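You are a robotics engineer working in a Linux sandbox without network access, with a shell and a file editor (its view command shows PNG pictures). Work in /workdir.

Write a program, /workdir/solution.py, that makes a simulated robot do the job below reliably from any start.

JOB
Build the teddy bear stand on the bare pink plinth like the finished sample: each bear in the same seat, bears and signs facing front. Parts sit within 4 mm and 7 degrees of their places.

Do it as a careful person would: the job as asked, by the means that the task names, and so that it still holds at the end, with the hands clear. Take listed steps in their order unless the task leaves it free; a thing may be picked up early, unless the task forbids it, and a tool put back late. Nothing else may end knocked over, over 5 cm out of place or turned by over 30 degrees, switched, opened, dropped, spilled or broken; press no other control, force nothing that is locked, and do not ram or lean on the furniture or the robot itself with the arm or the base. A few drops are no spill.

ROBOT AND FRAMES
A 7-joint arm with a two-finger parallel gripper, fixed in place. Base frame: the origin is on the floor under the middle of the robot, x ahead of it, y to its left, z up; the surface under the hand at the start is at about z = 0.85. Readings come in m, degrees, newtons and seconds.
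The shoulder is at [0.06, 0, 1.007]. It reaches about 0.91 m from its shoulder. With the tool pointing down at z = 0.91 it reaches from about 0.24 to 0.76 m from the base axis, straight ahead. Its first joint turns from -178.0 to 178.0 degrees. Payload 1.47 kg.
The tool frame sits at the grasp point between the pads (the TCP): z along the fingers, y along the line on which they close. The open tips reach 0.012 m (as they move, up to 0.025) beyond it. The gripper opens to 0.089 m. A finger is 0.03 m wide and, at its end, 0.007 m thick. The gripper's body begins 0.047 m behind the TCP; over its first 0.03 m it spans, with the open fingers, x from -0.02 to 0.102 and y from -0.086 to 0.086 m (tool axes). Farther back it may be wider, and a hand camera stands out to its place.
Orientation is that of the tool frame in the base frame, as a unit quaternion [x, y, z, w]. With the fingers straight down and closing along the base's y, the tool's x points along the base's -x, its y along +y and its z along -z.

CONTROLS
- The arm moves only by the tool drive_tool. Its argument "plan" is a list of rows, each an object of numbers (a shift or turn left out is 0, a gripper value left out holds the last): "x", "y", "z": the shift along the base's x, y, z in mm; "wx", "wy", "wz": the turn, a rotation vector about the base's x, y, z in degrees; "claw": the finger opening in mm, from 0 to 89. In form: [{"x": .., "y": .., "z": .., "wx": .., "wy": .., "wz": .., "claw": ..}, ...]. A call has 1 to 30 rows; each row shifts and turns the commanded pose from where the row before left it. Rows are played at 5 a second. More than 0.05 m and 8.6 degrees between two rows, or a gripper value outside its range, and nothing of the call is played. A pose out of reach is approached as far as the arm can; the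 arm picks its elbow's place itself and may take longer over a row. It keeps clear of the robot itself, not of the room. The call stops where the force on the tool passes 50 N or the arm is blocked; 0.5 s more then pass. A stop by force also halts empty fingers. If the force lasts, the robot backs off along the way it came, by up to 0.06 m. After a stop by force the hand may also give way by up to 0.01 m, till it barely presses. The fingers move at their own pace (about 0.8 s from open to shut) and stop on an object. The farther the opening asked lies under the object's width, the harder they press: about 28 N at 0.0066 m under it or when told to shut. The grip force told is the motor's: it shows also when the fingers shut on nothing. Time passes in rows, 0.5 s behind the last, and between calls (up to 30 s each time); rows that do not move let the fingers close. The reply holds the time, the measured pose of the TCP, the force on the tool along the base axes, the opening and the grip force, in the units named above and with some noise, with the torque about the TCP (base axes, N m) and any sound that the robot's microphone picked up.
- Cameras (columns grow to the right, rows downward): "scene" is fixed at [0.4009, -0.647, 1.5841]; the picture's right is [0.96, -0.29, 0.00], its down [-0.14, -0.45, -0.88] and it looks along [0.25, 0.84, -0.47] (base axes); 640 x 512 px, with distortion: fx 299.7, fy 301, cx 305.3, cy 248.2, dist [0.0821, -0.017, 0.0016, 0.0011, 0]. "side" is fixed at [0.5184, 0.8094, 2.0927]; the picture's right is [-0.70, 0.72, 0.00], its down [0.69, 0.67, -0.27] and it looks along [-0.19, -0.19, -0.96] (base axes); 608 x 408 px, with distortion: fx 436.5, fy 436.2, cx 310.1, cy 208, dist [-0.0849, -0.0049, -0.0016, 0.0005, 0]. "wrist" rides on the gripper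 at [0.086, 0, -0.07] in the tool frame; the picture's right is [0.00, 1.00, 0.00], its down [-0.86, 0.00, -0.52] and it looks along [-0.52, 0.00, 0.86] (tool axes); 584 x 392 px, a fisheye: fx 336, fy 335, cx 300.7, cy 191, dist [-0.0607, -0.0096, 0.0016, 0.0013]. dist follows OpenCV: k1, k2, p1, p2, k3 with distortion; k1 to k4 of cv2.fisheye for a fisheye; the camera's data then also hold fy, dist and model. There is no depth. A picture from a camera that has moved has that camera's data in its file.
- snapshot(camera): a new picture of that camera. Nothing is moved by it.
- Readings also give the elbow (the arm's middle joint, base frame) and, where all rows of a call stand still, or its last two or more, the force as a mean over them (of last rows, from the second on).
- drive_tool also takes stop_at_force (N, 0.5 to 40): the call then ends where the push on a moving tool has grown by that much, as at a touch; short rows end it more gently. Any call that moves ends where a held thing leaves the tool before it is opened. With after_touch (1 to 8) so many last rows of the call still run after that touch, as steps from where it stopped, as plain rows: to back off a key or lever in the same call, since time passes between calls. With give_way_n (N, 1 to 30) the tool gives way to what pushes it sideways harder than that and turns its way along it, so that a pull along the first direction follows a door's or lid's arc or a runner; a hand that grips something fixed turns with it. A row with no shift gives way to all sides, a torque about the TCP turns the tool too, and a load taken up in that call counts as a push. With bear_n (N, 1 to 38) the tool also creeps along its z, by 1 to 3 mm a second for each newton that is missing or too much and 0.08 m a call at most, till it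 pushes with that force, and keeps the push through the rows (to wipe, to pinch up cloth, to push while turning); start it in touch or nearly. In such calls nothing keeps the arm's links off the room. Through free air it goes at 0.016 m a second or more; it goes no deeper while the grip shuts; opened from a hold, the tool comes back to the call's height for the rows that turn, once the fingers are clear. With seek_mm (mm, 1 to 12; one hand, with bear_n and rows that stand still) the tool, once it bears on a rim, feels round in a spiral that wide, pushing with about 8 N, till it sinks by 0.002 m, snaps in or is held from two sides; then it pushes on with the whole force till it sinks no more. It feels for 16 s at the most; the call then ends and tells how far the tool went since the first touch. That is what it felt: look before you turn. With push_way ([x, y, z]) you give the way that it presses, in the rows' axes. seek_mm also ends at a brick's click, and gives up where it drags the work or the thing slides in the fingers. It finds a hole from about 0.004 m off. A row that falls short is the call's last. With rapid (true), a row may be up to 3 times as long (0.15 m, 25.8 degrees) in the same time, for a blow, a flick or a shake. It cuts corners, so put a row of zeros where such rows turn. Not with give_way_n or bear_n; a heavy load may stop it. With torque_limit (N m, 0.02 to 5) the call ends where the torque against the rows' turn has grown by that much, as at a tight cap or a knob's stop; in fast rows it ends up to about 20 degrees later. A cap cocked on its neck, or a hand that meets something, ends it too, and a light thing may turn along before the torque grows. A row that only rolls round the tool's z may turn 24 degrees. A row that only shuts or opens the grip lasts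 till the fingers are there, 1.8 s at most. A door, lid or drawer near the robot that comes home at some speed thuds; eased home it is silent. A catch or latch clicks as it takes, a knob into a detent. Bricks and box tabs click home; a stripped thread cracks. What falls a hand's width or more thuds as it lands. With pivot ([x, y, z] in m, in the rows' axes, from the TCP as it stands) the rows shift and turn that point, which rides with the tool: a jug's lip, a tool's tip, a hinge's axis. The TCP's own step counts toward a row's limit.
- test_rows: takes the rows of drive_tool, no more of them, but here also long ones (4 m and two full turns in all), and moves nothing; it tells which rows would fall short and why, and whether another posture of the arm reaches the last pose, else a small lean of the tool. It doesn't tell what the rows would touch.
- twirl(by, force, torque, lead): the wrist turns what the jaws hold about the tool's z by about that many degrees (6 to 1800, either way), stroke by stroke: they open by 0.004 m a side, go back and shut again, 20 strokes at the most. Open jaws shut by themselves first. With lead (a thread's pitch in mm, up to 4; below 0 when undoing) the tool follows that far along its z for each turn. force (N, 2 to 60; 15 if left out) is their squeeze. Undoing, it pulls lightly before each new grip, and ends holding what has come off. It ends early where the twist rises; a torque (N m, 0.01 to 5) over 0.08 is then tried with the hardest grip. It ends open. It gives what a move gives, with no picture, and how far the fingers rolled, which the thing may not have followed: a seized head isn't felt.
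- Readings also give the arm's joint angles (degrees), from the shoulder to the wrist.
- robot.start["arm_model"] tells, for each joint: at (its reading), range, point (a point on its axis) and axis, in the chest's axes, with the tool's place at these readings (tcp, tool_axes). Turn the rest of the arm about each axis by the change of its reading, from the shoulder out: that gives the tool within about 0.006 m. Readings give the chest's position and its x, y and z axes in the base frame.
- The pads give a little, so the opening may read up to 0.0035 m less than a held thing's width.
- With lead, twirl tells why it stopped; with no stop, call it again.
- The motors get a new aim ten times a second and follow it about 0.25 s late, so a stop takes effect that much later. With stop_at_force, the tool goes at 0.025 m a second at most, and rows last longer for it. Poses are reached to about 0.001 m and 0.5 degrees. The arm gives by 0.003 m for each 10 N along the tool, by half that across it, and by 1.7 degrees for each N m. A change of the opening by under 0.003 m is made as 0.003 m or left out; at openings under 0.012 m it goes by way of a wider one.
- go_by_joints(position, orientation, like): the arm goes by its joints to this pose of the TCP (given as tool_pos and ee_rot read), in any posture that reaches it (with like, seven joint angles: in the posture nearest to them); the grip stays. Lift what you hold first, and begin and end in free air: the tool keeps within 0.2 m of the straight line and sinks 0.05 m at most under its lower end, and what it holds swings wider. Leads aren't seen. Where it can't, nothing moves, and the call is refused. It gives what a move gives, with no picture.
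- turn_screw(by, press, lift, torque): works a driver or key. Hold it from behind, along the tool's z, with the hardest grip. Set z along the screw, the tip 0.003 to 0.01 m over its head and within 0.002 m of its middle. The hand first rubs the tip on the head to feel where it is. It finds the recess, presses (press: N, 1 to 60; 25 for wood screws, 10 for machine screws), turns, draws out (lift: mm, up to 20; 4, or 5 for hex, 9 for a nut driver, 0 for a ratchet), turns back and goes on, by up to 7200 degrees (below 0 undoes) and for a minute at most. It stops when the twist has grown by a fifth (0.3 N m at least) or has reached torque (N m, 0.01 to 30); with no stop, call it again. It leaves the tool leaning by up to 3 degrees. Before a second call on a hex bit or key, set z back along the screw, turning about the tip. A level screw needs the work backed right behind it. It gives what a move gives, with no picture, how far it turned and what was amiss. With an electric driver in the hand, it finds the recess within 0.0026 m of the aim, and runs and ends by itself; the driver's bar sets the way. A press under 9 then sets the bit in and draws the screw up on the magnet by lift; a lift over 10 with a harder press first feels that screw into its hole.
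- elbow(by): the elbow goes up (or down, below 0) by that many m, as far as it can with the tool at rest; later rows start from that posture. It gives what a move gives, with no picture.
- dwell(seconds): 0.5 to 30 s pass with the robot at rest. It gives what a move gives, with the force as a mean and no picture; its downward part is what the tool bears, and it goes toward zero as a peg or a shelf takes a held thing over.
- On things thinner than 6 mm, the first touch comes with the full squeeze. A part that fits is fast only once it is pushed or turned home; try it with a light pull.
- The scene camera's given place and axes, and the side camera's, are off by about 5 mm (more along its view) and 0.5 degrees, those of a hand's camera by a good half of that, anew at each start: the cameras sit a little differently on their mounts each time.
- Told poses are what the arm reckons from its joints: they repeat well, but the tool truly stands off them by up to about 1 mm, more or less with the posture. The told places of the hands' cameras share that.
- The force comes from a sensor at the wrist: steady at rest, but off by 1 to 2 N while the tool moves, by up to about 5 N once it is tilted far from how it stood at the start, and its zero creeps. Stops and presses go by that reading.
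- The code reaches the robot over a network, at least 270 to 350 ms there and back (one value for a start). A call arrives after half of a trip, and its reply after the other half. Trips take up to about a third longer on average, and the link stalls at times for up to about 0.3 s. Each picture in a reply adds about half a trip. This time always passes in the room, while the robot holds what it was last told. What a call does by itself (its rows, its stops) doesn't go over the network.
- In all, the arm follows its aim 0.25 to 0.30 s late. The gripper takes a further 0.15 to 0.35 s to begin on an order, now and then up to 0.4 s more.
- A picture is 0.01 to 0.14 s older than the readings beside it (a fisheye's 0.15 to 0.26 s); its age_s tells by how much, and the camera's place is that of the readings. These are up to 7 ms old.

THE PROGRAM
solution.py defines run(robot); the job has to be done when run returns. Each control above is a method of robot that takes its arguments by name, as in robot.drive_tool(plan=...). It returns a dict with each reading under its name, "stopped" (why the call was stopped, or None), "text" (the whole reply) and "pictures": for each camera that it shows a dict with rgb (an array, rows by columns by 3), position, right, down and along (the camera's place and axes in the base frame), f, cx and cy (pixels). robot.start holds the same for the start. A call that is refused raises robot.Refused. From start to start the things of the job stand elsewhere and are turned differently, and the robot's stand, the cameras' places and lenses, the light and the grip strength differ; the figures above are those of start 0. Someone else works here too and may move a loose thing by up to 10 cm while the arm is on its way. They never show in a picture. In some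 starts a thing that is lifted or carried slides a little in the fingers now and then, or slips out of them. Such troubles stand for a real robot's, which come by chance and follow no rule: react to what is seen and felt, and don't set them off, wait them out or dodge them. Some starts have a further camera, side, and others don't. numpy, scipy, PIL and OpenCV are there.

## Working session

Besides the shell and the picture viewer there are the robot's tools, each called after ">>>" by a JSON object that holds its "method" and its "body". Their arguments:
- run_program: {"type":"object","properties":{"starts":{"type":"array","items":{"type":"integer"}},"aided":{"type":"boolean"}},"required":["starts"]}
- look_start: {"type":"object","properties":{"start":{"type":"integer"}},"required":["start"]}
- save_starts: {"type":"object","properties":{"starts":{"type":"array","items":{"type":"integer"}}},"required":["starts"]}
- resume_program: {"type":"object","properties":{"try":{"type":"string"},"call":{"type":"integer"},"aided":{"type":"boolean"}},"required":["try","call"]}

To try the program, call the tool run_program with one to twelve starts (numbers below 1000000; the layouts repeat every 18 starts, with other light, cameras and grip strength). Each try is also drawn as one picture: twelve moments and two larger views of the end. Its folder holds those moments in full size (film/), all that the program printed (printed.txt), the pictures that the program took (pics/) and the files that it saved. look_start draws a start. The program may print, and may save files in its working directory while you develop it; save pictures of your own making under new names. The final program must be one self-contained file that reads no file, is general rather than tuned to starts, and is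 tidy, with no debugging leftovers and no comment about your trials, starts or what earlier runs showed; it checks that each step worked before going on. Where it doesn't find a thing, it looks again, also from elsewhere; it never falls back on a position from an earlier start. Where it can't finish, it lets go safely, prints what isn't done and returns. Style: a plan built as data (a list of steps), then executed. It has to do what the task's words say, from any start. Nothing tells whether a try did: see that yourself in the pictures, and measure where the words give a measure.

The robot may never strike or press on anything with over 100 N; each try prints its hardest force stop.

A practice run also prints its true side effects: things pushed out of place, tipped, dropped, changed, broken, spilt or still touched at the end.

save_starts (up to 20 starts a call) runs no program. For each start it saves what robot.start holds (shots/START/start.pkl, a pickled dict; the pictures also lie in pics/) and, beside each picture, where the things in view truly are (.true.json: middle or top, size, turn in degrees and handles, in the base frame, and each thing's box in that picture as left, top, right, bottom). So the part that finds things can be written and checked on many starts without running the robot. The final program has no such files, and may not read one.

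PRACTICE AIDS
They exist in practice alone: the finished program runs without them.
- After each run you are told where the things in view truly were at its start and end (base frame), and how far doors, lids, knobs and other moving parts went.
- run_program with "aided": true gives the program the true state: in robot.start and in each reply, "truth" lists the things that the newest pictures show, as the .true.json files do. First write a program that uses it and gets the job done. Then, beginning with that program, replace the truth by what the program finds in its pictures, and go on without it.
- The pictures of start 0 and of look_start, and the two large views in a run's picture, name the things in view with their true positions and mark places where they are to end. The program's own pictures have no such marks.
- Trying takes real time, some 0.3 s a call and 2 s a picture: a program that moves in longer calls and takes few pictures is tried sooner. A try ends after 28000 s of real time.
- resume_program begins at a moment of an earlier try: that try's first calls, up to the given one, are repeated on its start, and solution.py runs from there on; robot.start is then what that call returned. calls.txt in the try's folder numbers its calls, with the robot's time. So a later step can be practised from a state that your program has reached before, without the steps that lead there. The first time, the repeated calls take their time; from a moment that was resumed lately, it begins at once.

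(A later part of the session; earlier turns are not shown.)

```bash
cd /workdir && wc -l src/*.py && cat dev/make.py && cat src/a_geometry.py src/b_models.py
```

```text
  186 src/a_geometry.py
  144 src/b_models.py
  262 src/c_vision.py
  170 src/d_scene.py
  171 src/e_motion.py
  306 src/f_builder.py
   34 src/y_debug.py
 1273 total
import glob,sys
final=len(sys.argv)>1
src=''.join(open(f).read() for f in sorted(glob.glob('/workdir/src/[a-x]_*.py' if final else '/workdir/src/[a-y]_*.py')))
if final: src=''.join(l for l in src.splitlines(True) if not l.rstrip().endswith('#D'))
open('/workdir/solution.py','w').write(src); compile(src,'s','exec'); print(len(src.splitlines()),'lines')
"""Builds the teddy bear stand on the bare plinth, after the finished sample.

Things are found in the wrist camera's pictures by fitting their shapes. The job is a list of
steps, each a part and its place on the plinth; every step is looked at before the next begins.
"""
import functools
import itertools
from dataclasses import dataclass, field

import cv2
import numpy as np
from scipy import ndimage
from scipy.optimize import linear_sum_assignment
from scipy.spatial.transform import Rotation

MM = 0.001
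DEG = np.pi / 180
UP = np.array([0.0, 0.0, 1.0])


# ---------------------------------------------------------------- poses

def rot(vector):
    return cv2.Rodrigues(np.asarray(vector, float))[0]


def rotvec(matrix):
    return Rotation.from_matrix(matrix).as_rotvec()


def euler(x=0, y=0, z=0):
    """Turns about the fixed x, y and z axes, in that order, in degrees."""
    return rot([0, 0, z * DEG]) @ rot([0, y * DEG, 0]) @ rot([x * DEG, 0, 0])


def frame(axes=np.eye(3), origin=(0, 0, 0)):
    pose = np.eye(4)
    pose[:3, :3], pose[:3, 3] = axes, origin
    return pose


def spot(x=0, y=0, z=0, yaw=0):
    """An upright pose from millimetres and degrees."""
    return frame(euler(z=yaw), np.array([x, y, z]) * MM)


def inv(pose):
    return frame(pose[:3, :3].T, -pose[:3, :3].T @ pose[:3, 3])


def twist(six):
    return frame(rot(six[3:]), six[:3])


def shifted(pose, by):
    return frame(pose[:3, :3], pose[:3, 3] + by)


def apply(pose, points):
    return points @ pose[:3, :3].T + pose[:3, 3]


def gap(a, b):
    """Distance (m) and angle (degrees) between two poses."""
    cosine = (np.trace(a[:3, :3].T @ b[:3, :3]) - 1) / 2
    return np.linalg.norm(a[:3, 3] - b[:3, 3]), np.arccos(np.clip(cosine, -1, 1)) / DEG


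def unit(vectors):
    return vectors / (np.linalg.norm(vectors, axis=-1, keepdims=True) + 1e-12)


def lattice(*axes):
    return np.stack(np.meshgrid(*axes, indexing='ij'), -1).reshape(-1, len(axes))


# ---------------------------------------------------------------- shapes

class Shape:
    """A union of painted boxes and ellipsoids. Pieces without paint only hide others."""

    def __init__(self, oval, paint, centre, half, axes):
        self.oval, self.paint, self.centre, self.half, self.axes = oval, paint, centre, half, axes

    def __add__(self, other):
        return Shape(*(np.concatenate(pair) for pair in zip(vars(self).values(), vars(other).values())))

    def at(self, pose):
        return Shape(self.oval, self.paint, apply(pose, self.centre), self.half, pose[:3, :3] @ self.axes)

    def part(self, index):
        return Shape(*(values[[index]] for values in vars(self).values()))

    def blank(self):
        return Shape(self.oval, np.full(len(self.oval), ''), self.centre, self.half, self.axes)

    def paired(self):
        """This shape and its mirror image in x."""
        flip = np.diag([-1.0, 1, 1])
        return self + Shape(self.oval, self.paint, self.centre @ flip, self.half, flip @ self.axes @ flip)

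    def corners(self):
        """The eight corners of the box round each piece."""
        signs = lattice([-1, 1], [-1, 1], [-1, 1])
        return self.centre[:, None] + (signs * self.half[:, None]) @ self.axes.transpose(0, 2, 1)

    def cast(self, eye, rays):
        """For each ray, the piece that it meets first (-1: none) and after how many of its lengths."""
        first, depth = np.full(len(rays), -1), np.full(len(rays), np.inf)
        ways, offsets = unit(rays), self.centre - eye
        aside = (offsets ** 2).sum(1)[:, None] - (offsets @ ways.T) ** 2
        near = aside < (self.half ** 2).sum(1)[:, None]
        for i in np.flatnonzero(near.any(1)):
            scale, k = self.axes[i] / self.half[i], np.flatnonzero(near[i])
            o, d = -offsets[i] @ scale, rays[k] @ scale + 1e-12
            if self.oval[i]:
                a, b = (d * d).sum(1), d @ o
                root = b * b - a * (o @ o - 1)
                t, hit = (-b - np.sqrt(np.abs(root))) / a, root > 0
            else:
                t = ((-np.sign(d) - o) / d).max(1)
                hit = t < ((np.sign(d) - o) / d).min(1)
            hit &= (t > 0) & (t < depth[k])
            first[k[hit]], depth[k[hit]] = i, t[hit]
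        return first, depth

    def outline(self, eye, step):
        """Points on each painted piece's outline as seen from the eye, their tangents and pieces."""
        points, tangents, pieces = [], [], []
        for i in np.flatnonzero(self.paint != ''):
            span = self.axes[i] * self.half[i]
            o = (eye - self.centre[i]) @ self.axes[i] / self.half[i]
            if self.oval[i]:
                count = max(8, int(2 * np.pi * np.sort(self.half[i])[1:].mean() / step))
                angle = np.arange(count)[:, None] * 2 * np.pi / count
                a, b = np.linalg.svd(o[None])[2][1:]
                ring = np.sqrt(max(0, 1 - 1 / (o @ o))) * (np.cos(angle) * a + np.sin(angle) * b)
                lines = [(o / (o @ o) + ring, np.cos(angle) * b - np.sin(angle) * a)]
            else:
                lines = []
                for k, a, b in itertools.product(range(3), (-1, 1), (-1, 1)):
                    count = int(2 * self.half[i, k] / step)
                    if count > 1 and (o[k - 1] * a > 1) != (o[k - 2] * b > 1):
                        line = np.zeros((count, 3))
                        line[:, k] = np.linspace(-1, 1, count + 2)[1:-1]
                        line[:, k - 1], line[:, k - 2] = a, b
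                        lines.append((line, np.tile(np.eye(3)[k], (count, 1))))
            for line, along in lines:
                points.append(self.centre[i] + line @ span.T)
                tangents.append(along @ span.T)
                pieces.append(np.full(len(line), i))
        return np.vstack(points), np.vstack(tangents), np.concatenate(pieces)

    def skin(self, step=4 * MM):
        """Points spread over the surface."""
        points = []
        for oval, centre, half, axes in zip(self.oval, self.centre, self.half, self.axes):
            cube = lattice(*(np.linspace(-1, 1, int(2 * h / step) + 2) for h in half))
            cube = cube[np.abs(cube).max(1) == 1]
            points.append(centre + ((unit(cube) if oval else cube) * half) @ axes.T)
        points = np.vstack(points)
        return points[np.unique(np.round(points / step * 1.5), axis=0, return_index=True)[1]]

    def distance(self, points):
        """How far each point is from the boxes round the pieces; below zero inside."""
        out = np.abs((points - self.centre[:, None]) @ self.axes) - self.half[:, None]
        return (np.linalg.norm(np.maximum(out, 0), axis=2) + np.minimum(out.max(2), 0)).min(0)


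def joined(shapes):
    return functools.reduce(Shape.__add__, shapes)


def piece(oval, paint, centre, half, angles):
    return Shape(np.array([oval]), np.array([paint]), np.array([centre]) * MM, np.array([half]) * MM,
                 euler(*angles)[None])


def box(paint, centre, half, angles=()):
    return piece(False, paint, centre, half, angles)


def ball(paint, centre, half, angles=()):
    return piece(True, paint, centre, half, angles)


# ---------------------------------------------------------------- the hand, in the tool frame

PALM = (box('', (4, 0, -62), (25, 51, 15)) + box('', (-5, 0, -114), (47, 50, 37)) + box('', (0, 0, -220), (44, 44, 70))
        + box('', (93, 0, -82), (21, 16, 20)) + box('', (60, 0, -110), (30, 6, 24)))
PAD = 15 * MM  # from a pad's middle to its sides and to its tip


def fingertip(opening):
    """How far the finger tips reach beyond the TCP."""
    return np.sqrt(0.055 ** 2 - (opening / 2 - 0.009) ** 2) - 0.0299


def fingers(opening):
    inner, tip = opening / 2 / MM, fingertip(opening) / MM
    return joined(box('', (0, side * (inner + thick / 2), tip - (a + b) / 2), (wide / 2, thick / 2, (b - a) / 2))
                  for a, b, wide, thick in ((0, 20, 31, 8), (20, 44, 33, 15), (44, 58, 34, 28), (58, 100, 18, 43))
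                  for side in (-1, 1))


def hand_axes(side, lean):
    """The hand pointing down, its camera towards that heading and its fingers leaning that way."""
    return euler(180, -lean, side)


# ---------------------------------------------------------------- the kit
# Millimetres, from the middle of each thing's foot; its front is towards -y.

@dataclass(eq=False)
class Grip:
    pose: np.ndarray  # of the TCP, in the part's frame
    width: float
    cost: float


@dataclass(eq=False)
class Kind:
    shape: Shape  # its first piece has its main paint
    bulk: Shape  # the boxes that others keep clear of
    sides: int  # how many turns about z leave it the same
    patch: tuple  # height and size of the patch of main paint that gives it away
    foot: float = 0  # its height over the table as it is laid out
    sunk: float = 0  # how far it goes into or over what bears it
    grips: list = field(default_factory=list)
    lettered: bool = False


def grips(shape, ways):
    """Grips from (pads' middle, camera's side, lean, cost), each centred on what lies between the pads."""
    skin, found = shape.skin(2 * MM), []
    for middle, side, lean, cost in ways:
        pose = frame(hand_axes(side, lean), np.array(middle) * MM)
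        x, y, z = apply(inv(pose), skin).T
        between = y[(np.abs(x) < PAD) & (z < PAD) & (z > -2 * PAD)]
        width = np.ptp(between)
        pose = pose @ frame(origin=(0, (between.min() + between.max()) / 2, PAD - fingertip(width)))
        found.append(Grip(pose, width, cost + ((lean - 8) / 45) ** 2))
    return found


QUARTERS, LEANS = (0, 90, 180, 270), range(-48, 57, 8)


def hole(paint, x, y, z, width):
    return box(paint, (x, y, z), (width / 2, width / 2, 0.03))


def dot(paint, x, y, z, radius):
    return ball(paint, (x, y, z + 0.02), (radius, radius, 0.1))


def post(height, foot):
    shape = box('red', (0, 0, height / 2 - 5.5), (10, 10, height / 2 - 5.5)) + box('red', (0, 0, height - 5.5), (6, 6, 5.5))
    ways = [((0, 0, height - 25), side, lean, 0) for side in QUARTERS for lean in LEANS]
    return Kind(shape, shape, 4, (height / 2 * MM, 8 * MM), foot * MM, 18 * MM, grips(shape, ways))


def step(length, marks, sides, offsets):
    slab = box('white', (0, 0, 6), (length / 2, 29, 6))
    ways = [((x, 0, 2 + 15 * np.cos(lean * DEG) + 15.5 * abs(np.sin(lean * DEG))), side, lean, abs(x) / 40)
            for x in offsets for side in range(0, 360, 360 // sides) for lean in LEANS]
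    return Kind(slab + marks, slab, sides, (12 * MM, (12 + length / 9) * MM), 0, 11 * MM, grips(slab, ways))


def sign(plate, width, top):
    stick = box('stick', (0, 0, 58), (6, 6, 58))
    bulk = stick + box('', (0, 0, (top + 108) / 2), (width / 2, 2, (top - 108) / 2))
    ways = [((0, 0, top - 21), side, lean, max(lean, 0) / 30) for side in (0, 180) for lean in LEANS]
    return Kind(plate + stick, bulk, 1, (140 * MM, 10 * MM), 6 * MM, 18 * MM, grips(bulk, ways), lettered=True)


def bear(fur, heart):
    shape = (ball(fur, (0, 3.3, 51.8), (19.4, 15.7, 16.2), (-6,)) + ball(fur, (0, -10.6, 49), (7.1, 8, 4), (-21,))
             + ball(fur, (0, 6.8, 19.5), (20.3, 17, 19.5)) + ball(fur, (0, 9.5, 6.3), (20.1, 17.3, 4))
             + (ball(fur, (14.2, 4.8, 65.3), (7.1, 4.9, 7.7))
                + ball(fur, (19.7, -2.7, 29.1), (7, 14.2, 7.6), (15, 9, -6))
                + ball(fur, (14.6, -10.2, 6.3), (9, 16.1, 6.8), (0, 0, 19))
                + ball(fur, (19.2, -21.5, 9.3), (8.5, 6.6, 10), (-14, 0, 18))
                + ball(heart, (3.1, -14.4, 27.5), (8.3, 6.1, 13.6), (0, 50))
                + ball('dark', (7.3, -11, 57.4), (1.9, 1.7, 1.9))).paired())
    bulk = box('', (0, 0, 19), (27, 27, 19)) + box('', (0, 1, 55), (21, 18, 18))
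    ways = [((0, 4, 60), side, lean, 0 if side % 180 == 90 else 0.8) for side in range(0, 360, 45) for lean in LEANS]
    return Kind(shape, bulk, 1, (40 * MM, 14 * MM), grips=grips(shape, ways))


def base(shape):
    return Kind(shape, shape.part(0), 1, (2 * shape.half[0, 2], 0.4 * shape.half[0, 0]))


PLINTH = base(box('plinth', (0, 0, 13), (135, 97, 13)) + hole('socket', 0, 65.5, 26, 22) + dot('white', 0, -60, 26, 27)
              + (hole('socket', 85, 3.5, 26, 22) + hole('socket', 100, 71.5, 26, 14)
                 + dot('white', 80, -60, 26, 27)).paired())
HOLDER = base(box('wood', (0, 0, 12), (90, 48, 12)) + hole('dark', 60, -28.6, 24, 22).paired())
SHORT_POST = post(74, 0)
FRAME = {
    'left post': (SHORT_POST, spot(-85, 3.5, 8)),
    'right post': (SHORT_POST, spot(85, 3.5, 8)),
    'long step': (step(210, (hole('hole', 85, 0, 12, 14) + dot('rose', 38, 0, 12, 25.8)).paired(), 2, (0, -25, 25)),
                  spot(0, 3.5, 71)),
    'tall post': (post(129, 6), spot(0, 65.5, 8)),
    'square step': (step(58, hole('hole', 0, 0, 12, 14), 4, (0,)), spot(0, 65.5, 126)),
}
SIGNS = {
    'sale sign': sign(box('lemon', (0, 0, 141), (27, 2, 33.5)), 54, 174),
    'heart sign': sign(ball('red', (0, 0, 133), (14, 1.5, 20))
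                       + (ball('red', (18.1, 0, 143.7), (16.8, 1.5, 19.8), (0, 18.6))
                          + ball('red', (12.1, 0, 128.1), (11.3, 1.5, 27.6), (0, 47.5))).paired(), 70, 161),
}
BEARS = {f'{fur} bear': bear(fur, heart) for fur, heart in (
    ('red', 'white'), ('yellow', 'brown'), ('purple', 'berry'), ('pink', 'berry'), ('white', 'red'), ('brown', 'berry'))}
SEATS = [spot(0, -60, 26), spot(-80, -60, 26), spot(80, -60, 26), spot(-38, 3.5, 83), spot(38, 3.5, 83), spot(0, 65.5, 138)]
SIGN_SOCKETS = [spot(100, 71.5, 8), spot(-100, 71.5, 8)]


def sample():
    """The finished stand, with bears of no colour and without its signs."""
    seated = BEARS['red bear'].shape.blank()
    shape = joined([PLINTH.shape] + [kind.shape.at(place) for kind, place in FRAME.values()] + [seated.at(s) for s in SEATS])
    bulk = box('', (0, 0, 50), (135, 97, 50)) + box('', (0, 35, 128), (135, 62, 28)) + box('', (0, 66, 184), (135, 30, 28))
    return Kind(shape, bulk, 1, PLINTH.patch)


SAMPLE = sample()
```

```bash
cd /workdir && cat src/c_vision.py src/d_scene.py
```

```text
# ---------------------------------------------------------------- seeing

# Colour relative to the table's, and the least and most of it that light and shade leave.
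PALETTE = {
    'table': ((1, 1, 1), 0.55, 1.3), 'white': ((0.94, 0.96, 1.07), 0.6, 1.5),
    'plinth': ((1.03, 0.5, 0.7), 0.5, 1.25), 'rose': ((1.21, 1.03, 1.22), 0.7, 1.2),
    'red': ((0.75, 0.26, 0.32), 0.5, 1.5), 'pink': ((0.9, 0.66, 0.82), 0.55, 1.35),
    'yellow': ((0.81, 0.72, 0.4), 0.55, 1.4), 'purple': ((0.55, 0.45, 0.78), 0.5, 1.5),
    'brown': ((0.55, 0.41, 0.33), 0.5, 1.4), 'lemon': ((1.1, 1.01, 0.18), 0.5, 1.3), 'stick': ((0.95, 0.92, 0.98), 0.5, 1.4),
    'berry': ((0.78, 0.39, 0.52), 0.5, 1.4),
    'wood': ((0.81, 0.69, 0.53), 0.65, 1.3), 'hole': ((0.42, 0.41, 0.41), 0.4, 1.6),
    'socket': ((0.36, 0.17, 0.23), 0.3, 1.6), 'dark': ((0.3, 0.26, 0.22), 0, 1.3),
    'floor': ((0.29, 0.31, 0.36), 0.2, 1.9),
}
EVEN = 0.3  # a fit to a paint that speaks neither for nor against it
UPRIGHT = np.array([10 * MM, 10 * MM, 0.3 * MM, 0.1 * DEG, 0.1 * DEG, 20 * DEG])


def tool_pose(reading):
    return frame(Rotation.from_quat(reading['ee_rot']).as_matrix(), reading['tool_pos'])


class Camera:
    """What all wrist pictures share: the lens, the colour cast and how the camera sits on its mount."""

    def __init__(self, picture):
        self.focal = np.array([picture['f'], picture['fy']])
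        self.middle = np.array([picture['cx'], picture['cy']])
        self.bend = np.r_[picture['dist'][3::-1], 1]
        self.mount = np.eye(4)
        self.seats, self.tints = [], []
        self.level = 170.0

    @staticmethod
    def told(picture):
        axes = np.array([picture['right'], picture['down'], picture['along']]).T
        return frame(Rotation.from_matrix(axes).as_matrix(), picture['position'])

    @property
    def seat(self):
        """The camera's told pose in the tool frame."""
        return twist(np.median(self.seats, axis=0))

    def project(self, points):
        off = np.hypot(points[..., 0], points[..., 1]) + 1e-12
        angle = np.minimum(np.arctan2(off, points[..., 2]), 1.6)
        return points[..., :2] * (angle * np.polyval(self.bend, angle ** 2) / off)[..., None] * self.focal + self.middle

    def white(self, rgb):
        """The table's colour in this picture. The first pictures that show much of it settle its tint."""
        pixels = rgb[::3, ::3].reshape(-1, 3) + 1.0
        light = pixels.mean(1)
        tint = pixels / light[:, None]
        pale = (tint.min(1) > 0.55 * tint.max(1)) & (light > max(60, np.median(light))) & (pixels.max(1) < 252)
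        if not self.tints or (len(self.tints) < 9 and pale.mean() > 0.25):
            self.tints.append(np.median(tint[pale] if pale.any() else tint, axis=0))
        cast = np.median(self.tints, axis=0)
        table = (np.abs(tint - cast).max(1) < 0.03) & (light > 60)
        if table.mean() > 0.03:
            self.level = np.percentile(light[table], 60)
        return (cast * self.level).astype(np.float32)


class View:
    """One wrist picture."""

    def __init__(self, camera, picture, reading):
        self.camera, self.rgb, self.told = camera, picture['rgb'], camera.told(picture)
        seat = inv(tool_pose(reading)) @ self.told
        camera.seats.append(np.r_[seat[:3, 3], rotvec(seat[:3, :3])])
        self.tool = self.told @ inv(camera.seat)
        self.white = camera.white(self.rgb)
        self.maps = {}
        hidden = np.zeros(self.rgb.shape[:2], np.uint8)
        for corners in fingers(reading['opening']).at(self.tool).corners():
            cv2.fillConvexPoly(hidden, cv2.convexHull(self.project(corners).astype(np.int32)), 1)
        hidden[[0, -12]], hidden[-12:], hidden[:, [0, -1]] = 1, 1, 1
        self.open = cv2.dilate(hidden, np.ones((11, 11), np.uint8)) == 0

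    @property
    def pose(self):
        return self.told @ self.camera.mount

    @property
    def eye(self):
        return self.pose[:3, 3]

    def project(self, points):
        return self.camera.project(apply(inv(self.pose), points))

    def pick(self, image, pixels):
        """The image's values at these pixels; its border stands for what lies outside."""
        rows, columns = image.shape[:2]
        return image[np.clip(pixels[..., 1] + 0.5, 0, rows - 1).astype(int),
                     np.clip(pixels[..., 0] + 0.5, 0, columns - 1).astype(int)]

    def shows(self, points):
        return self.pick(self.open, self.project(points))

    def like(self, paint):
        """For each pixel, from 0 to 1, how well it fits the paint."""
        if paint not in self.maps:
            colour, least, most = PALETTE[paint]
            colour = np.float32(colour)
            seen = cv2.GaussianBlur(self.rgb.astype(np.float32), (0, 0), 0.7)
            sound = (seen < 250).astype(np.float32)
            seen /= self.white
            burnt = cv2.split((1 - sound) * seen / colour)
            amount = (sound * seen) @ colour / (sound @ colour ** 2 + 1e-6)
            amount = np.clip(np.max([amount, *burnt], axis=0), least, most)
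            miss = seen - np.minimum(amount[..., None] * colour, 255 / self.white)
            paler = np.float32(unit(1 - colour * colour.sum() / (colour @ colour)))
            gloss = (miss @ paler) ** 2
            far = ((miss * miss) @ np.ones(3, np.float32) - gloss) / 0.03 ** 2 + gloss / (0.025 + 0.22 * colour.std()) ** 2
            fit = 1 / (1 + (far / 2) ** 2)
            if paint == 'white':
                fit *= fit / (fit + self.like('table') / 2 + 1e-3)
            self.maps[paint] = np.where(self.open, fit, EVEN).astype(np.float16)
        return self.maps[paint]

    def contour(self, shape):
        """Visible outline points, their pixels and outward normals, pixels a metre outwards, and paints."""
        eye = self.eye
        pixel = np.linalg.norm(shape.centre[0] - eye) / self.camera.focal[0]
        points, tangents, pieces = shape.outline(eye, 2.5 * pixel)
        out = unit(np.cross(tangents, points - eye))
        out *= np.sign(((points - shape.centre[pieces]) * out).sum(1))[:, None]
        inner, _ = shape.cast(eye, points - 0.6 * pixel * out - eye)
        outer, depth = shape.cast(eye, points + 0.9 * pixel * out - eye)
        paints = np.r_[shape.paint, ['air']]
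        pixels = self.project(points)
        keep = (inner == pieces) & (paints[outer] != paints[pieces]) & (depth > 0.98) & self.pick(self.open, pixels)
        points, pixels, out = points[keep], pixels[keep], out[keep]
        normals = unit(self.project(points + 1e-4 * unit(tangents[keep])) - pixels)[:, ::-1] * [1, -1]
        gain = ((self.project(points + 1e-4 * out) - pixels) * normals).sum(1) / 1e-4
        return points, pixels, normals * np.sign(gain)[:, None], out * np.abs(gain)[:, None], paints[pieces[keep]]

    def edges(self, pixels, normals, paints, reach):
        """How far along each normal the paint's edge lies, and how clear that edge is (0 to 1)."""
        steps = np.arange(-reach - 2, reach + 2.1, 0.5)
        lines = (pixels[:, None] + steps[:, None] * normals[:, None]).astype(np.float32)
        side = np.float32(normals[:, None, ::-1] * [1, -1])
        image = self.rgb.astype(np.float32)
        tones = sum(cv2.remap(image, lines + k * side, None, cv2.INTER_LINEAR) for k in (-1, 0, 1)) / 3 / self.white
        slope = np.gradient(tones, axis=1) * 2
        sharp = np.linalg.norm(2 * slope - slope.mean(2, keepdims=True), axis=2)
        inside = np.zeros_like(sharp)
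        for paint in set(paints):
            k = paints == paint
            inside[k] = self.pick(self.like(paint), lines[k] - 2 * normals[k, None])
        merit = np.sqrt(sharp) * (0.35 + inside) * np.exp(-0.5 * (steps / reach) ** 2) * self.pick(self.open, lines)
        merit[:, 1:-1] *= (sharp[:, 1:-1] >= sharp[:, :-2]) & (sharp[:, 1:-1] >= sharp[:, 2:])
        best, row = merit[:, 4:-4].argmax(1) + 4, np.arange(len(pixels))
        window = best[:, None] + np.arange(-4, 5)
        rise = np.gradient(tones ** 2.2, axis=1)
        weight = (rise[row[:, None], window] * rise[row, best][:, None]).sum(2)
        weight = np.maximum(weight - 0.25 * weight.max(1, keepdims=True), 0) + 1e-12
        clear = np.clip(sharp[row, best] / 0.03 - 0.5, 0, 1) * (merit[row, best] > 0)
        return (weight * steps[window]).sum(1) / weight.sum(1), clear * np.clip(0.3 + 2 * inside[row, best], 0, 1)


def fit(shape, pose, views, slack=UPRIGHT, about=None, hiding=None, reaches=(5, 4, 3, 2, 2), mount=False):
    """Moves the pose till the shape's outline lies on the pictures' edges, and with mount the camera too.

    slack tells how far the pose may be off, along and round the axes of the frame about.
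    Gives the pose and the share of the outline that lies on an edge.
    """
    about = pose if about is None else about
    camera, local, share = views[0].camera, inv(about) @ pose, 0
    slack = np.r_[slack, [4 * MM] * 3 + [0.5 * DEG] * 3 if mount else [1e-9] * 6]
    moved = np.zeros(12)
    for reach in reaches:
        placed = shape.at(about @ local)
        rows, misses, clears, weights, bounds = [], [], [], [], []
        for view in views:
            points, pixels, normals, gain, paints = view.contour(placed + hiding if hiding else placed)
            if len(points) < 5:
                continue
            miss, clear = view.edges(pixels, normals, paints, reach)
            rows.append(np.hstack([sign * part @ axes[:3, :3] for sign, axes in ((1, about), (-1, view.pose))
                                   for part in (gain, np.cross(points - axes[:3, 3], gain))]))
            misses.append(miss)
            clears.append(clear)
            weights.append(clear * min(1, 40 / len(miss)))
            bounds.append(np.hypot(0.5, 0.4 * MM * np.linalg.norm(gain, axis=1)))
        if not rows:
            return pose, 0
        rows, misses, clears, weights, bounds = map(np.concatenate, (rows, misses, clears, weights, bounds))
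        step = np.zeros(12)
        for _ in range(6):
            weight = weights / bounds ** 2 / (1 + ((misses - rows @ step) / np.maximum(bounds, reach / 2 - 0.5)) ** 2)
            step = np.linalg.solve(rows.T * weight @ rows + np.diag(slack ** -2),
                                   rows.T * weight @ misses - moved / slack ** 2)
        moved += step
        about = about @ twist(step[:6])
        camera.mount = camera.mount @ twist(step[6:])
        share = np.mean(clears * (np.abs(misses - rows @ step) < 1.3 * bounds))
    return about @ local, share


def resemblance(shape, view, shifts):
    """How well the picture's colours fit the shape, from -1 to 1, at each of these shifts of it."""
    corners = shape.corners().reshape(-1, 3)
    middle, size = (corners.min(0) + corners.max(0)) / 2, np.linalg.norm(np.ptp(corners, axis=0))
    across = np.linalg.svd((middle - view.eye)[None])[2][1:]
    line = np.linspace(-0.55, 0.55, 40) * size
    points = middle + lattice(line, line) @ across
    pieces, _ = shape.cast(view.eye, points - view.eye)
    solid = pieces >= 0
    ring = ndimage.binary_dilation(solid.reshape(40, 40), iterations=2).ravel() & ~solid
    paints = np.where(solid, shape.paint[pieces], '')
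    areas = [(paint, paints == paint, np.sqrt((paints == paint).sum())) for paint in set(paints) - {''}]
    total = sum(weight for _, _, weight in areas) + 1e-9
    pixels, moves = view.project(points), view.project(middle + shifts) - view.project(middle)
    score = np.zeros(len(shifts))
    for paint, area, weight in areas + [(shape.paint[0], ring, -0.6 * total)]:
        fits = view.pick(view.like(paint), pixels[area] + moves[:, None])
        score += (fits.mean(1, dtype=np.float32) - EVEN) * weight / total
    return score / 0.88


def match(shape, poses, views, shifts):
    """The best of these poses at the best of these shifts, and its resemblance."""
    scores = np.array([np.mean([resemblance(shape.at(pose), view, shifts) for view in views], 0) for pose in poses])
    i, j = np.unravel_index(scores.argmax(), scores.shape)
    return shifted(poses[i], shifts[j]), scores[i, j]


def slides(radius, count=6):
    line = np.linspace(-radius, radius, 2 * count + 1)
    return lattice(line, line, [0])


def turns(pose, angles):
    return [frame(euler(z=angle) @ pose[:3, :3], pose[:3, 3]) for angle in angles]


def chart(paint, points, views):
    """For each point, how well the pictures that show it agree on this paint there."""
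    votes, voters = np.zeros(len(points)), np.zeros(len(points))
    for view in views:
        near = np.flatnonzero(np.abs(points - view.eye).max(1) < 0.7)
        pixels = view.project(points[near])
        seen = view.pick(view.open, pixels)
        votes[near] += view.pick(view.like(paint), pixels) * seen
        voters[near] += seen
    return votes / (voters + 0.5)


def blobs(paint, height, size, table, views):
    """Places over the table with a patch of this paint, about this size, at this height; the clearest first."""
    cell = max(4 * MM, size / 4)
    line = (np.arange(4 * int(0.55 / cell)) + 0.5) * cell - 1.1
    coarse = chart('table', lattice(line[1::4], line[1::4], [table]), views).reshape(len(line) // 4, -1)
    top = np.kron(ndimage.gaussian_filter(coarse, (0.03 + size) / cell / 4), np.ones((4, 4)))
    points, patch = lattice(line, line, [table + height]), np.zeros_like(top)
    patch[top > 0.02] = chart(paint, points[top.ravel() > 0.02], views)
    score = ndimage.gaussian_filter(patch, size / cell) - ndimage.gaussian_filter(patch, 2.5 * size / cell)
    peaks = np.flatnonzero((score == ndimage.maximum_filter(score, int(3 * size / cell))) & (score > 0.02) & (top > 0.1))
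    return points[peaks[np.argsort(-score.ravel()[peaks])]]


# ---------------------------------------------------------------- what stands where

@dataclass(eq=False)
class Thing:
    name: str
    kind: Kind
    pose: np.ndarray = None  # where it was last seen; None while it is lost or in the hand
    built: bool = False

    @property
    def middle(self):
        return apply(self.pose, self.kind.bulk.centre.mean(0))


@dataclass(eq=False)
class Sighting:
    pose: np.ndarray
    colour: float
    outline: float

    @property
    def merit(self):
        return self.colour * self.outline

    @property
    def sure(self):
        return self.colour > 0.15 and self.outline > 0.38 and self.merit > 0.12


def best_views(point, views, count=3):
    """The views that show this point best: near, central and not behind the fingers."""
    around = point + lattice(*[[-0.025, 0, 0.025]] * 3)

    def cost(view):
        aside = np.linalg.norm(view.project(point) - view.camera.middle) / 400
        return np.linalg.norm(point - view.eye) * (1 + aside ** 2) + 1 - view.shows(around).mean()
    return sorted((view for view in views if view.shows(point)), key=cost)[:count]


def sight(kind, poses, views, radius, slack=UPRIGHT, hiding=None):
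    """Looks for a thing within the radius of one of these poses."""
    pose, colour = match(kind.shape, poses, views, slides(radius, 5))
    if colour < 0.1:
        return Sighting(pose, colour, 0)
    pose, _ = match(kind.shape, turns(pose, (0, -5, 5)), views, slides(radius / 5, 3))
    pose, outline = fit(kind.shape, pose, views, slack, hiding=hiding)
    return Sighting(pose, match(kind.shape, [pose], views, np.zeros((1, 3)))[1], outline)


def lettered_side(kind, pose, views):
    """The sign's pose with its front on the side that bears the lettering."""
    points = apply(pose, lattice(np.linspace(-14, 14, 15), [0], np.linspace(128, 148, 11)) * MM)
    vote = 0
    for view in views:
        facing = -unit(view.eye - points.mean(0)) @ pose[:3, 1]
        if view.shows(points).all():
            tones = view.pick(view.rgb, view.project(points))[:, 1] / view.white[1]
            vote += facing ** 3 * (min(tones.std(), 0.12) - 0.06)
    return pose if vote >= 0 else pose @ spot(yaw=180)


class Scene:
    """The things of the job, and the room that everything else on the table takes up."""

    def __init__(self, table):
        self.table = table
        self.plinth, self.sample = Thing('plinth', PLINTH), Thing('sample', SAMPLE)
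        kinds = {**{name: kind for name, (kind, _) in FRAME.items()}, **SIGNS, **BEARS}
        self.parts = {name: Thing(name, kind) for name, kind in kinds.items()}
        self.things = [self.plinth, self.sample, Thing('holder', HOLDER), *self.parts.values()]
        self.clutter = np.zeros((0, 3))

    def others(self, thing=None):
        return [other for other in self.things if other is not thing and other.pose is not None]

    def hiding(self, thing, pose):
        """The known things near this pose, as something that can only hide the thing."""
        near = [other.kind.shape.at(other.pose) for other in self.others(thing)
                if np.linalg.norm(other.middle - pose[:3, 3]) < 0.22]
        return joined(near).blank() if near else None

    def taken(self, thing, pose):
        bulk, bulks = thing.kind.bulk.at(pose), [other.kind.bulk.at(other.pose) for other in self.others(thing)]
        return any(min(other.distance(bulk.centre).min(), bulk.distance(other.centre).min()) < 0 for other in bulks)

    def detect(self, thing, views):
        """The surest sighting of the thing standing on the table, where no known thing stands; or None."""
        kind, (height, size) = thing.kind, thing.kind.patch
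        found = []
        for centre in blobs(kind.shape.paint[0], kind.foot + height, size, self.table, views)[:12]:
            pose, seeing = frame(origin=centre - height * UP), best_views(centre, views)
            if not seeing or (size < 0.03 and self.taken(thing, pose)):
                continue
            seen = sight(kind, turns(pose, range(0, 360 // kind.sides, 15)), seeing, 1.4 * size)
            print('   ', thing.name, centre.round(3), round(seen.colour, 2), round(seen.outline, 2))  #D
            if seen.sure and not self.taken(thing, seen.pose):
                found.append(seen)
                if seen.merit > 0.3:
                    break
        best = max(found, key=lambda seen: seen.merit, default=None)
        if best and kind.lettered:
            best.pose = lettered_side(kind, best.pose, views)
        return best

    def carve(self, views):
        """Takes as clutter all room over the table through which no picture shows table, floor or a known thing."""
        cell = 0.01
        line, heights = np.arange(-1.1, 1.1, cell), self.table + np.arange(0.015, 0.3, cell)
        points = lattice(line, line, heights)
        radius = np.hypot(points[:, 0], points[:, 1])
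        left, seen = np.flatnonzero((radius > 0.3) & (radius < 1.05)), np.zeros(len(points), np.uint8)
        for view in views:
            depth = self.free_depth(view)
            pixels = view.project(points[left])
            shown = view.pick(view.open, pixels)
            seen[left] += shown
            left = left[~shown | (np.linalg.norm(points[left] - view.eye, axis=1) > view.pick(depth, pixels))]
        solid = np.zeros(len(points), bool)
        solid[left] = seen[left] > 1
        solid = ndimage.binary_opening(solid.reshape(len(line), len(line), -1), np.ones((2, 2, 2)))
        solid &= ndimage.binary_dilation(solid[..., :4].any(2))[..., None]
        solid = ndimage.binary_propagation(solid & (heights == heights[0]), mask=solid)
        self.clutter = points[(solid & ~ndimage.binary_erosion(solid)).ravel()]

    def free_depth(self, view):
        """For each pixel, how far from the camera there is surely nothing unknown."""
        def patches(mask, gaps, least):
            mask = cv2.morphologyEx(mask.astype(np.uint8), cv2.MORPH_OPEN, np.ones((3, 3)))
            mask = cv2.morphologyEx(mask, cv2.MORPH_CLOSE, np.ones((gaps, gaps)))
            return cv2.morphologyEx(mask, cv2.MORPH_OPEN, np.ones((least, least)))
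        bare = patches((view.like('table') > 0.6) | (view.rgb.min(2) > 248), 5, 7) | patches(view.like('floor') > 0.6, 9, 45)
        depth = cv2.dilate(bare, np.ones((3, 3))).astype(np.float32) * 9
        for thing in self.others():
            bulk = thing.kind.bulk.at(thing.pose)
            for i, centre in enumerate(bulk.centre):
                bulk.half = thing.kind.bulk.half + 4 * MM
                outline = cv2.convexHull(view.project(bulk.part(i).skin(0.03)).astype(np.int32))
                inside = cv2.fillConvexPoly(np.zeros_like(bare), outline, 1) > 0
                depth[inside] = np.maximum(depth[inside], np.linalg.norm(centre - view.eye) + np.linalg.norm(bulk.half[i]))
        return depth

    def obstacles(self, but=None):
        return np.vstack([self.clutter] + [apply(other.pose, skin_of(other.kind)) for other in self.others(but)])

    def move_plinth(self, pose):
        change = pose @ inv(self.plinth.pose)
        for thing in self.others():
            if thing.built or thing is self.plinth:
                thing.pose = change @ thing.pose


@functools.lru_cache(None)
def skin_of(kind):
    return kind.bulk.skin(8 * MM) if kind is SAMPLE else kind.shape.skin()


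def read_sample(pose, views, kinds, places):
    """Which of these kinds the sample has at each of these places, and the least lead over another reading."""
    scores = np.zeros((len(places), len(kinds)))
    for i, place in enumerate(places):
        for j, kind in enumerate(kinds.values()):
            seeing = best_views(apply(pose @ place, kind.patch[0] * UP), views)
            scores[i, j] = match(kind.shape, [pose @ place], seeing, slides(3 * MM, 1))[1] if seeing else 0
    rows, chosen = linear_sum_assignment(-scores)
    kept = scores[rows, chosen]
    swapped = scores[:, chosen] + scores[:, chosen].T - kept - kept[:, None]
    print(scores.round(2))  #D
    return [list(kinds)[j] for j in chosen], -swapped[np.triu_indices(len(places), 1)].max()
```

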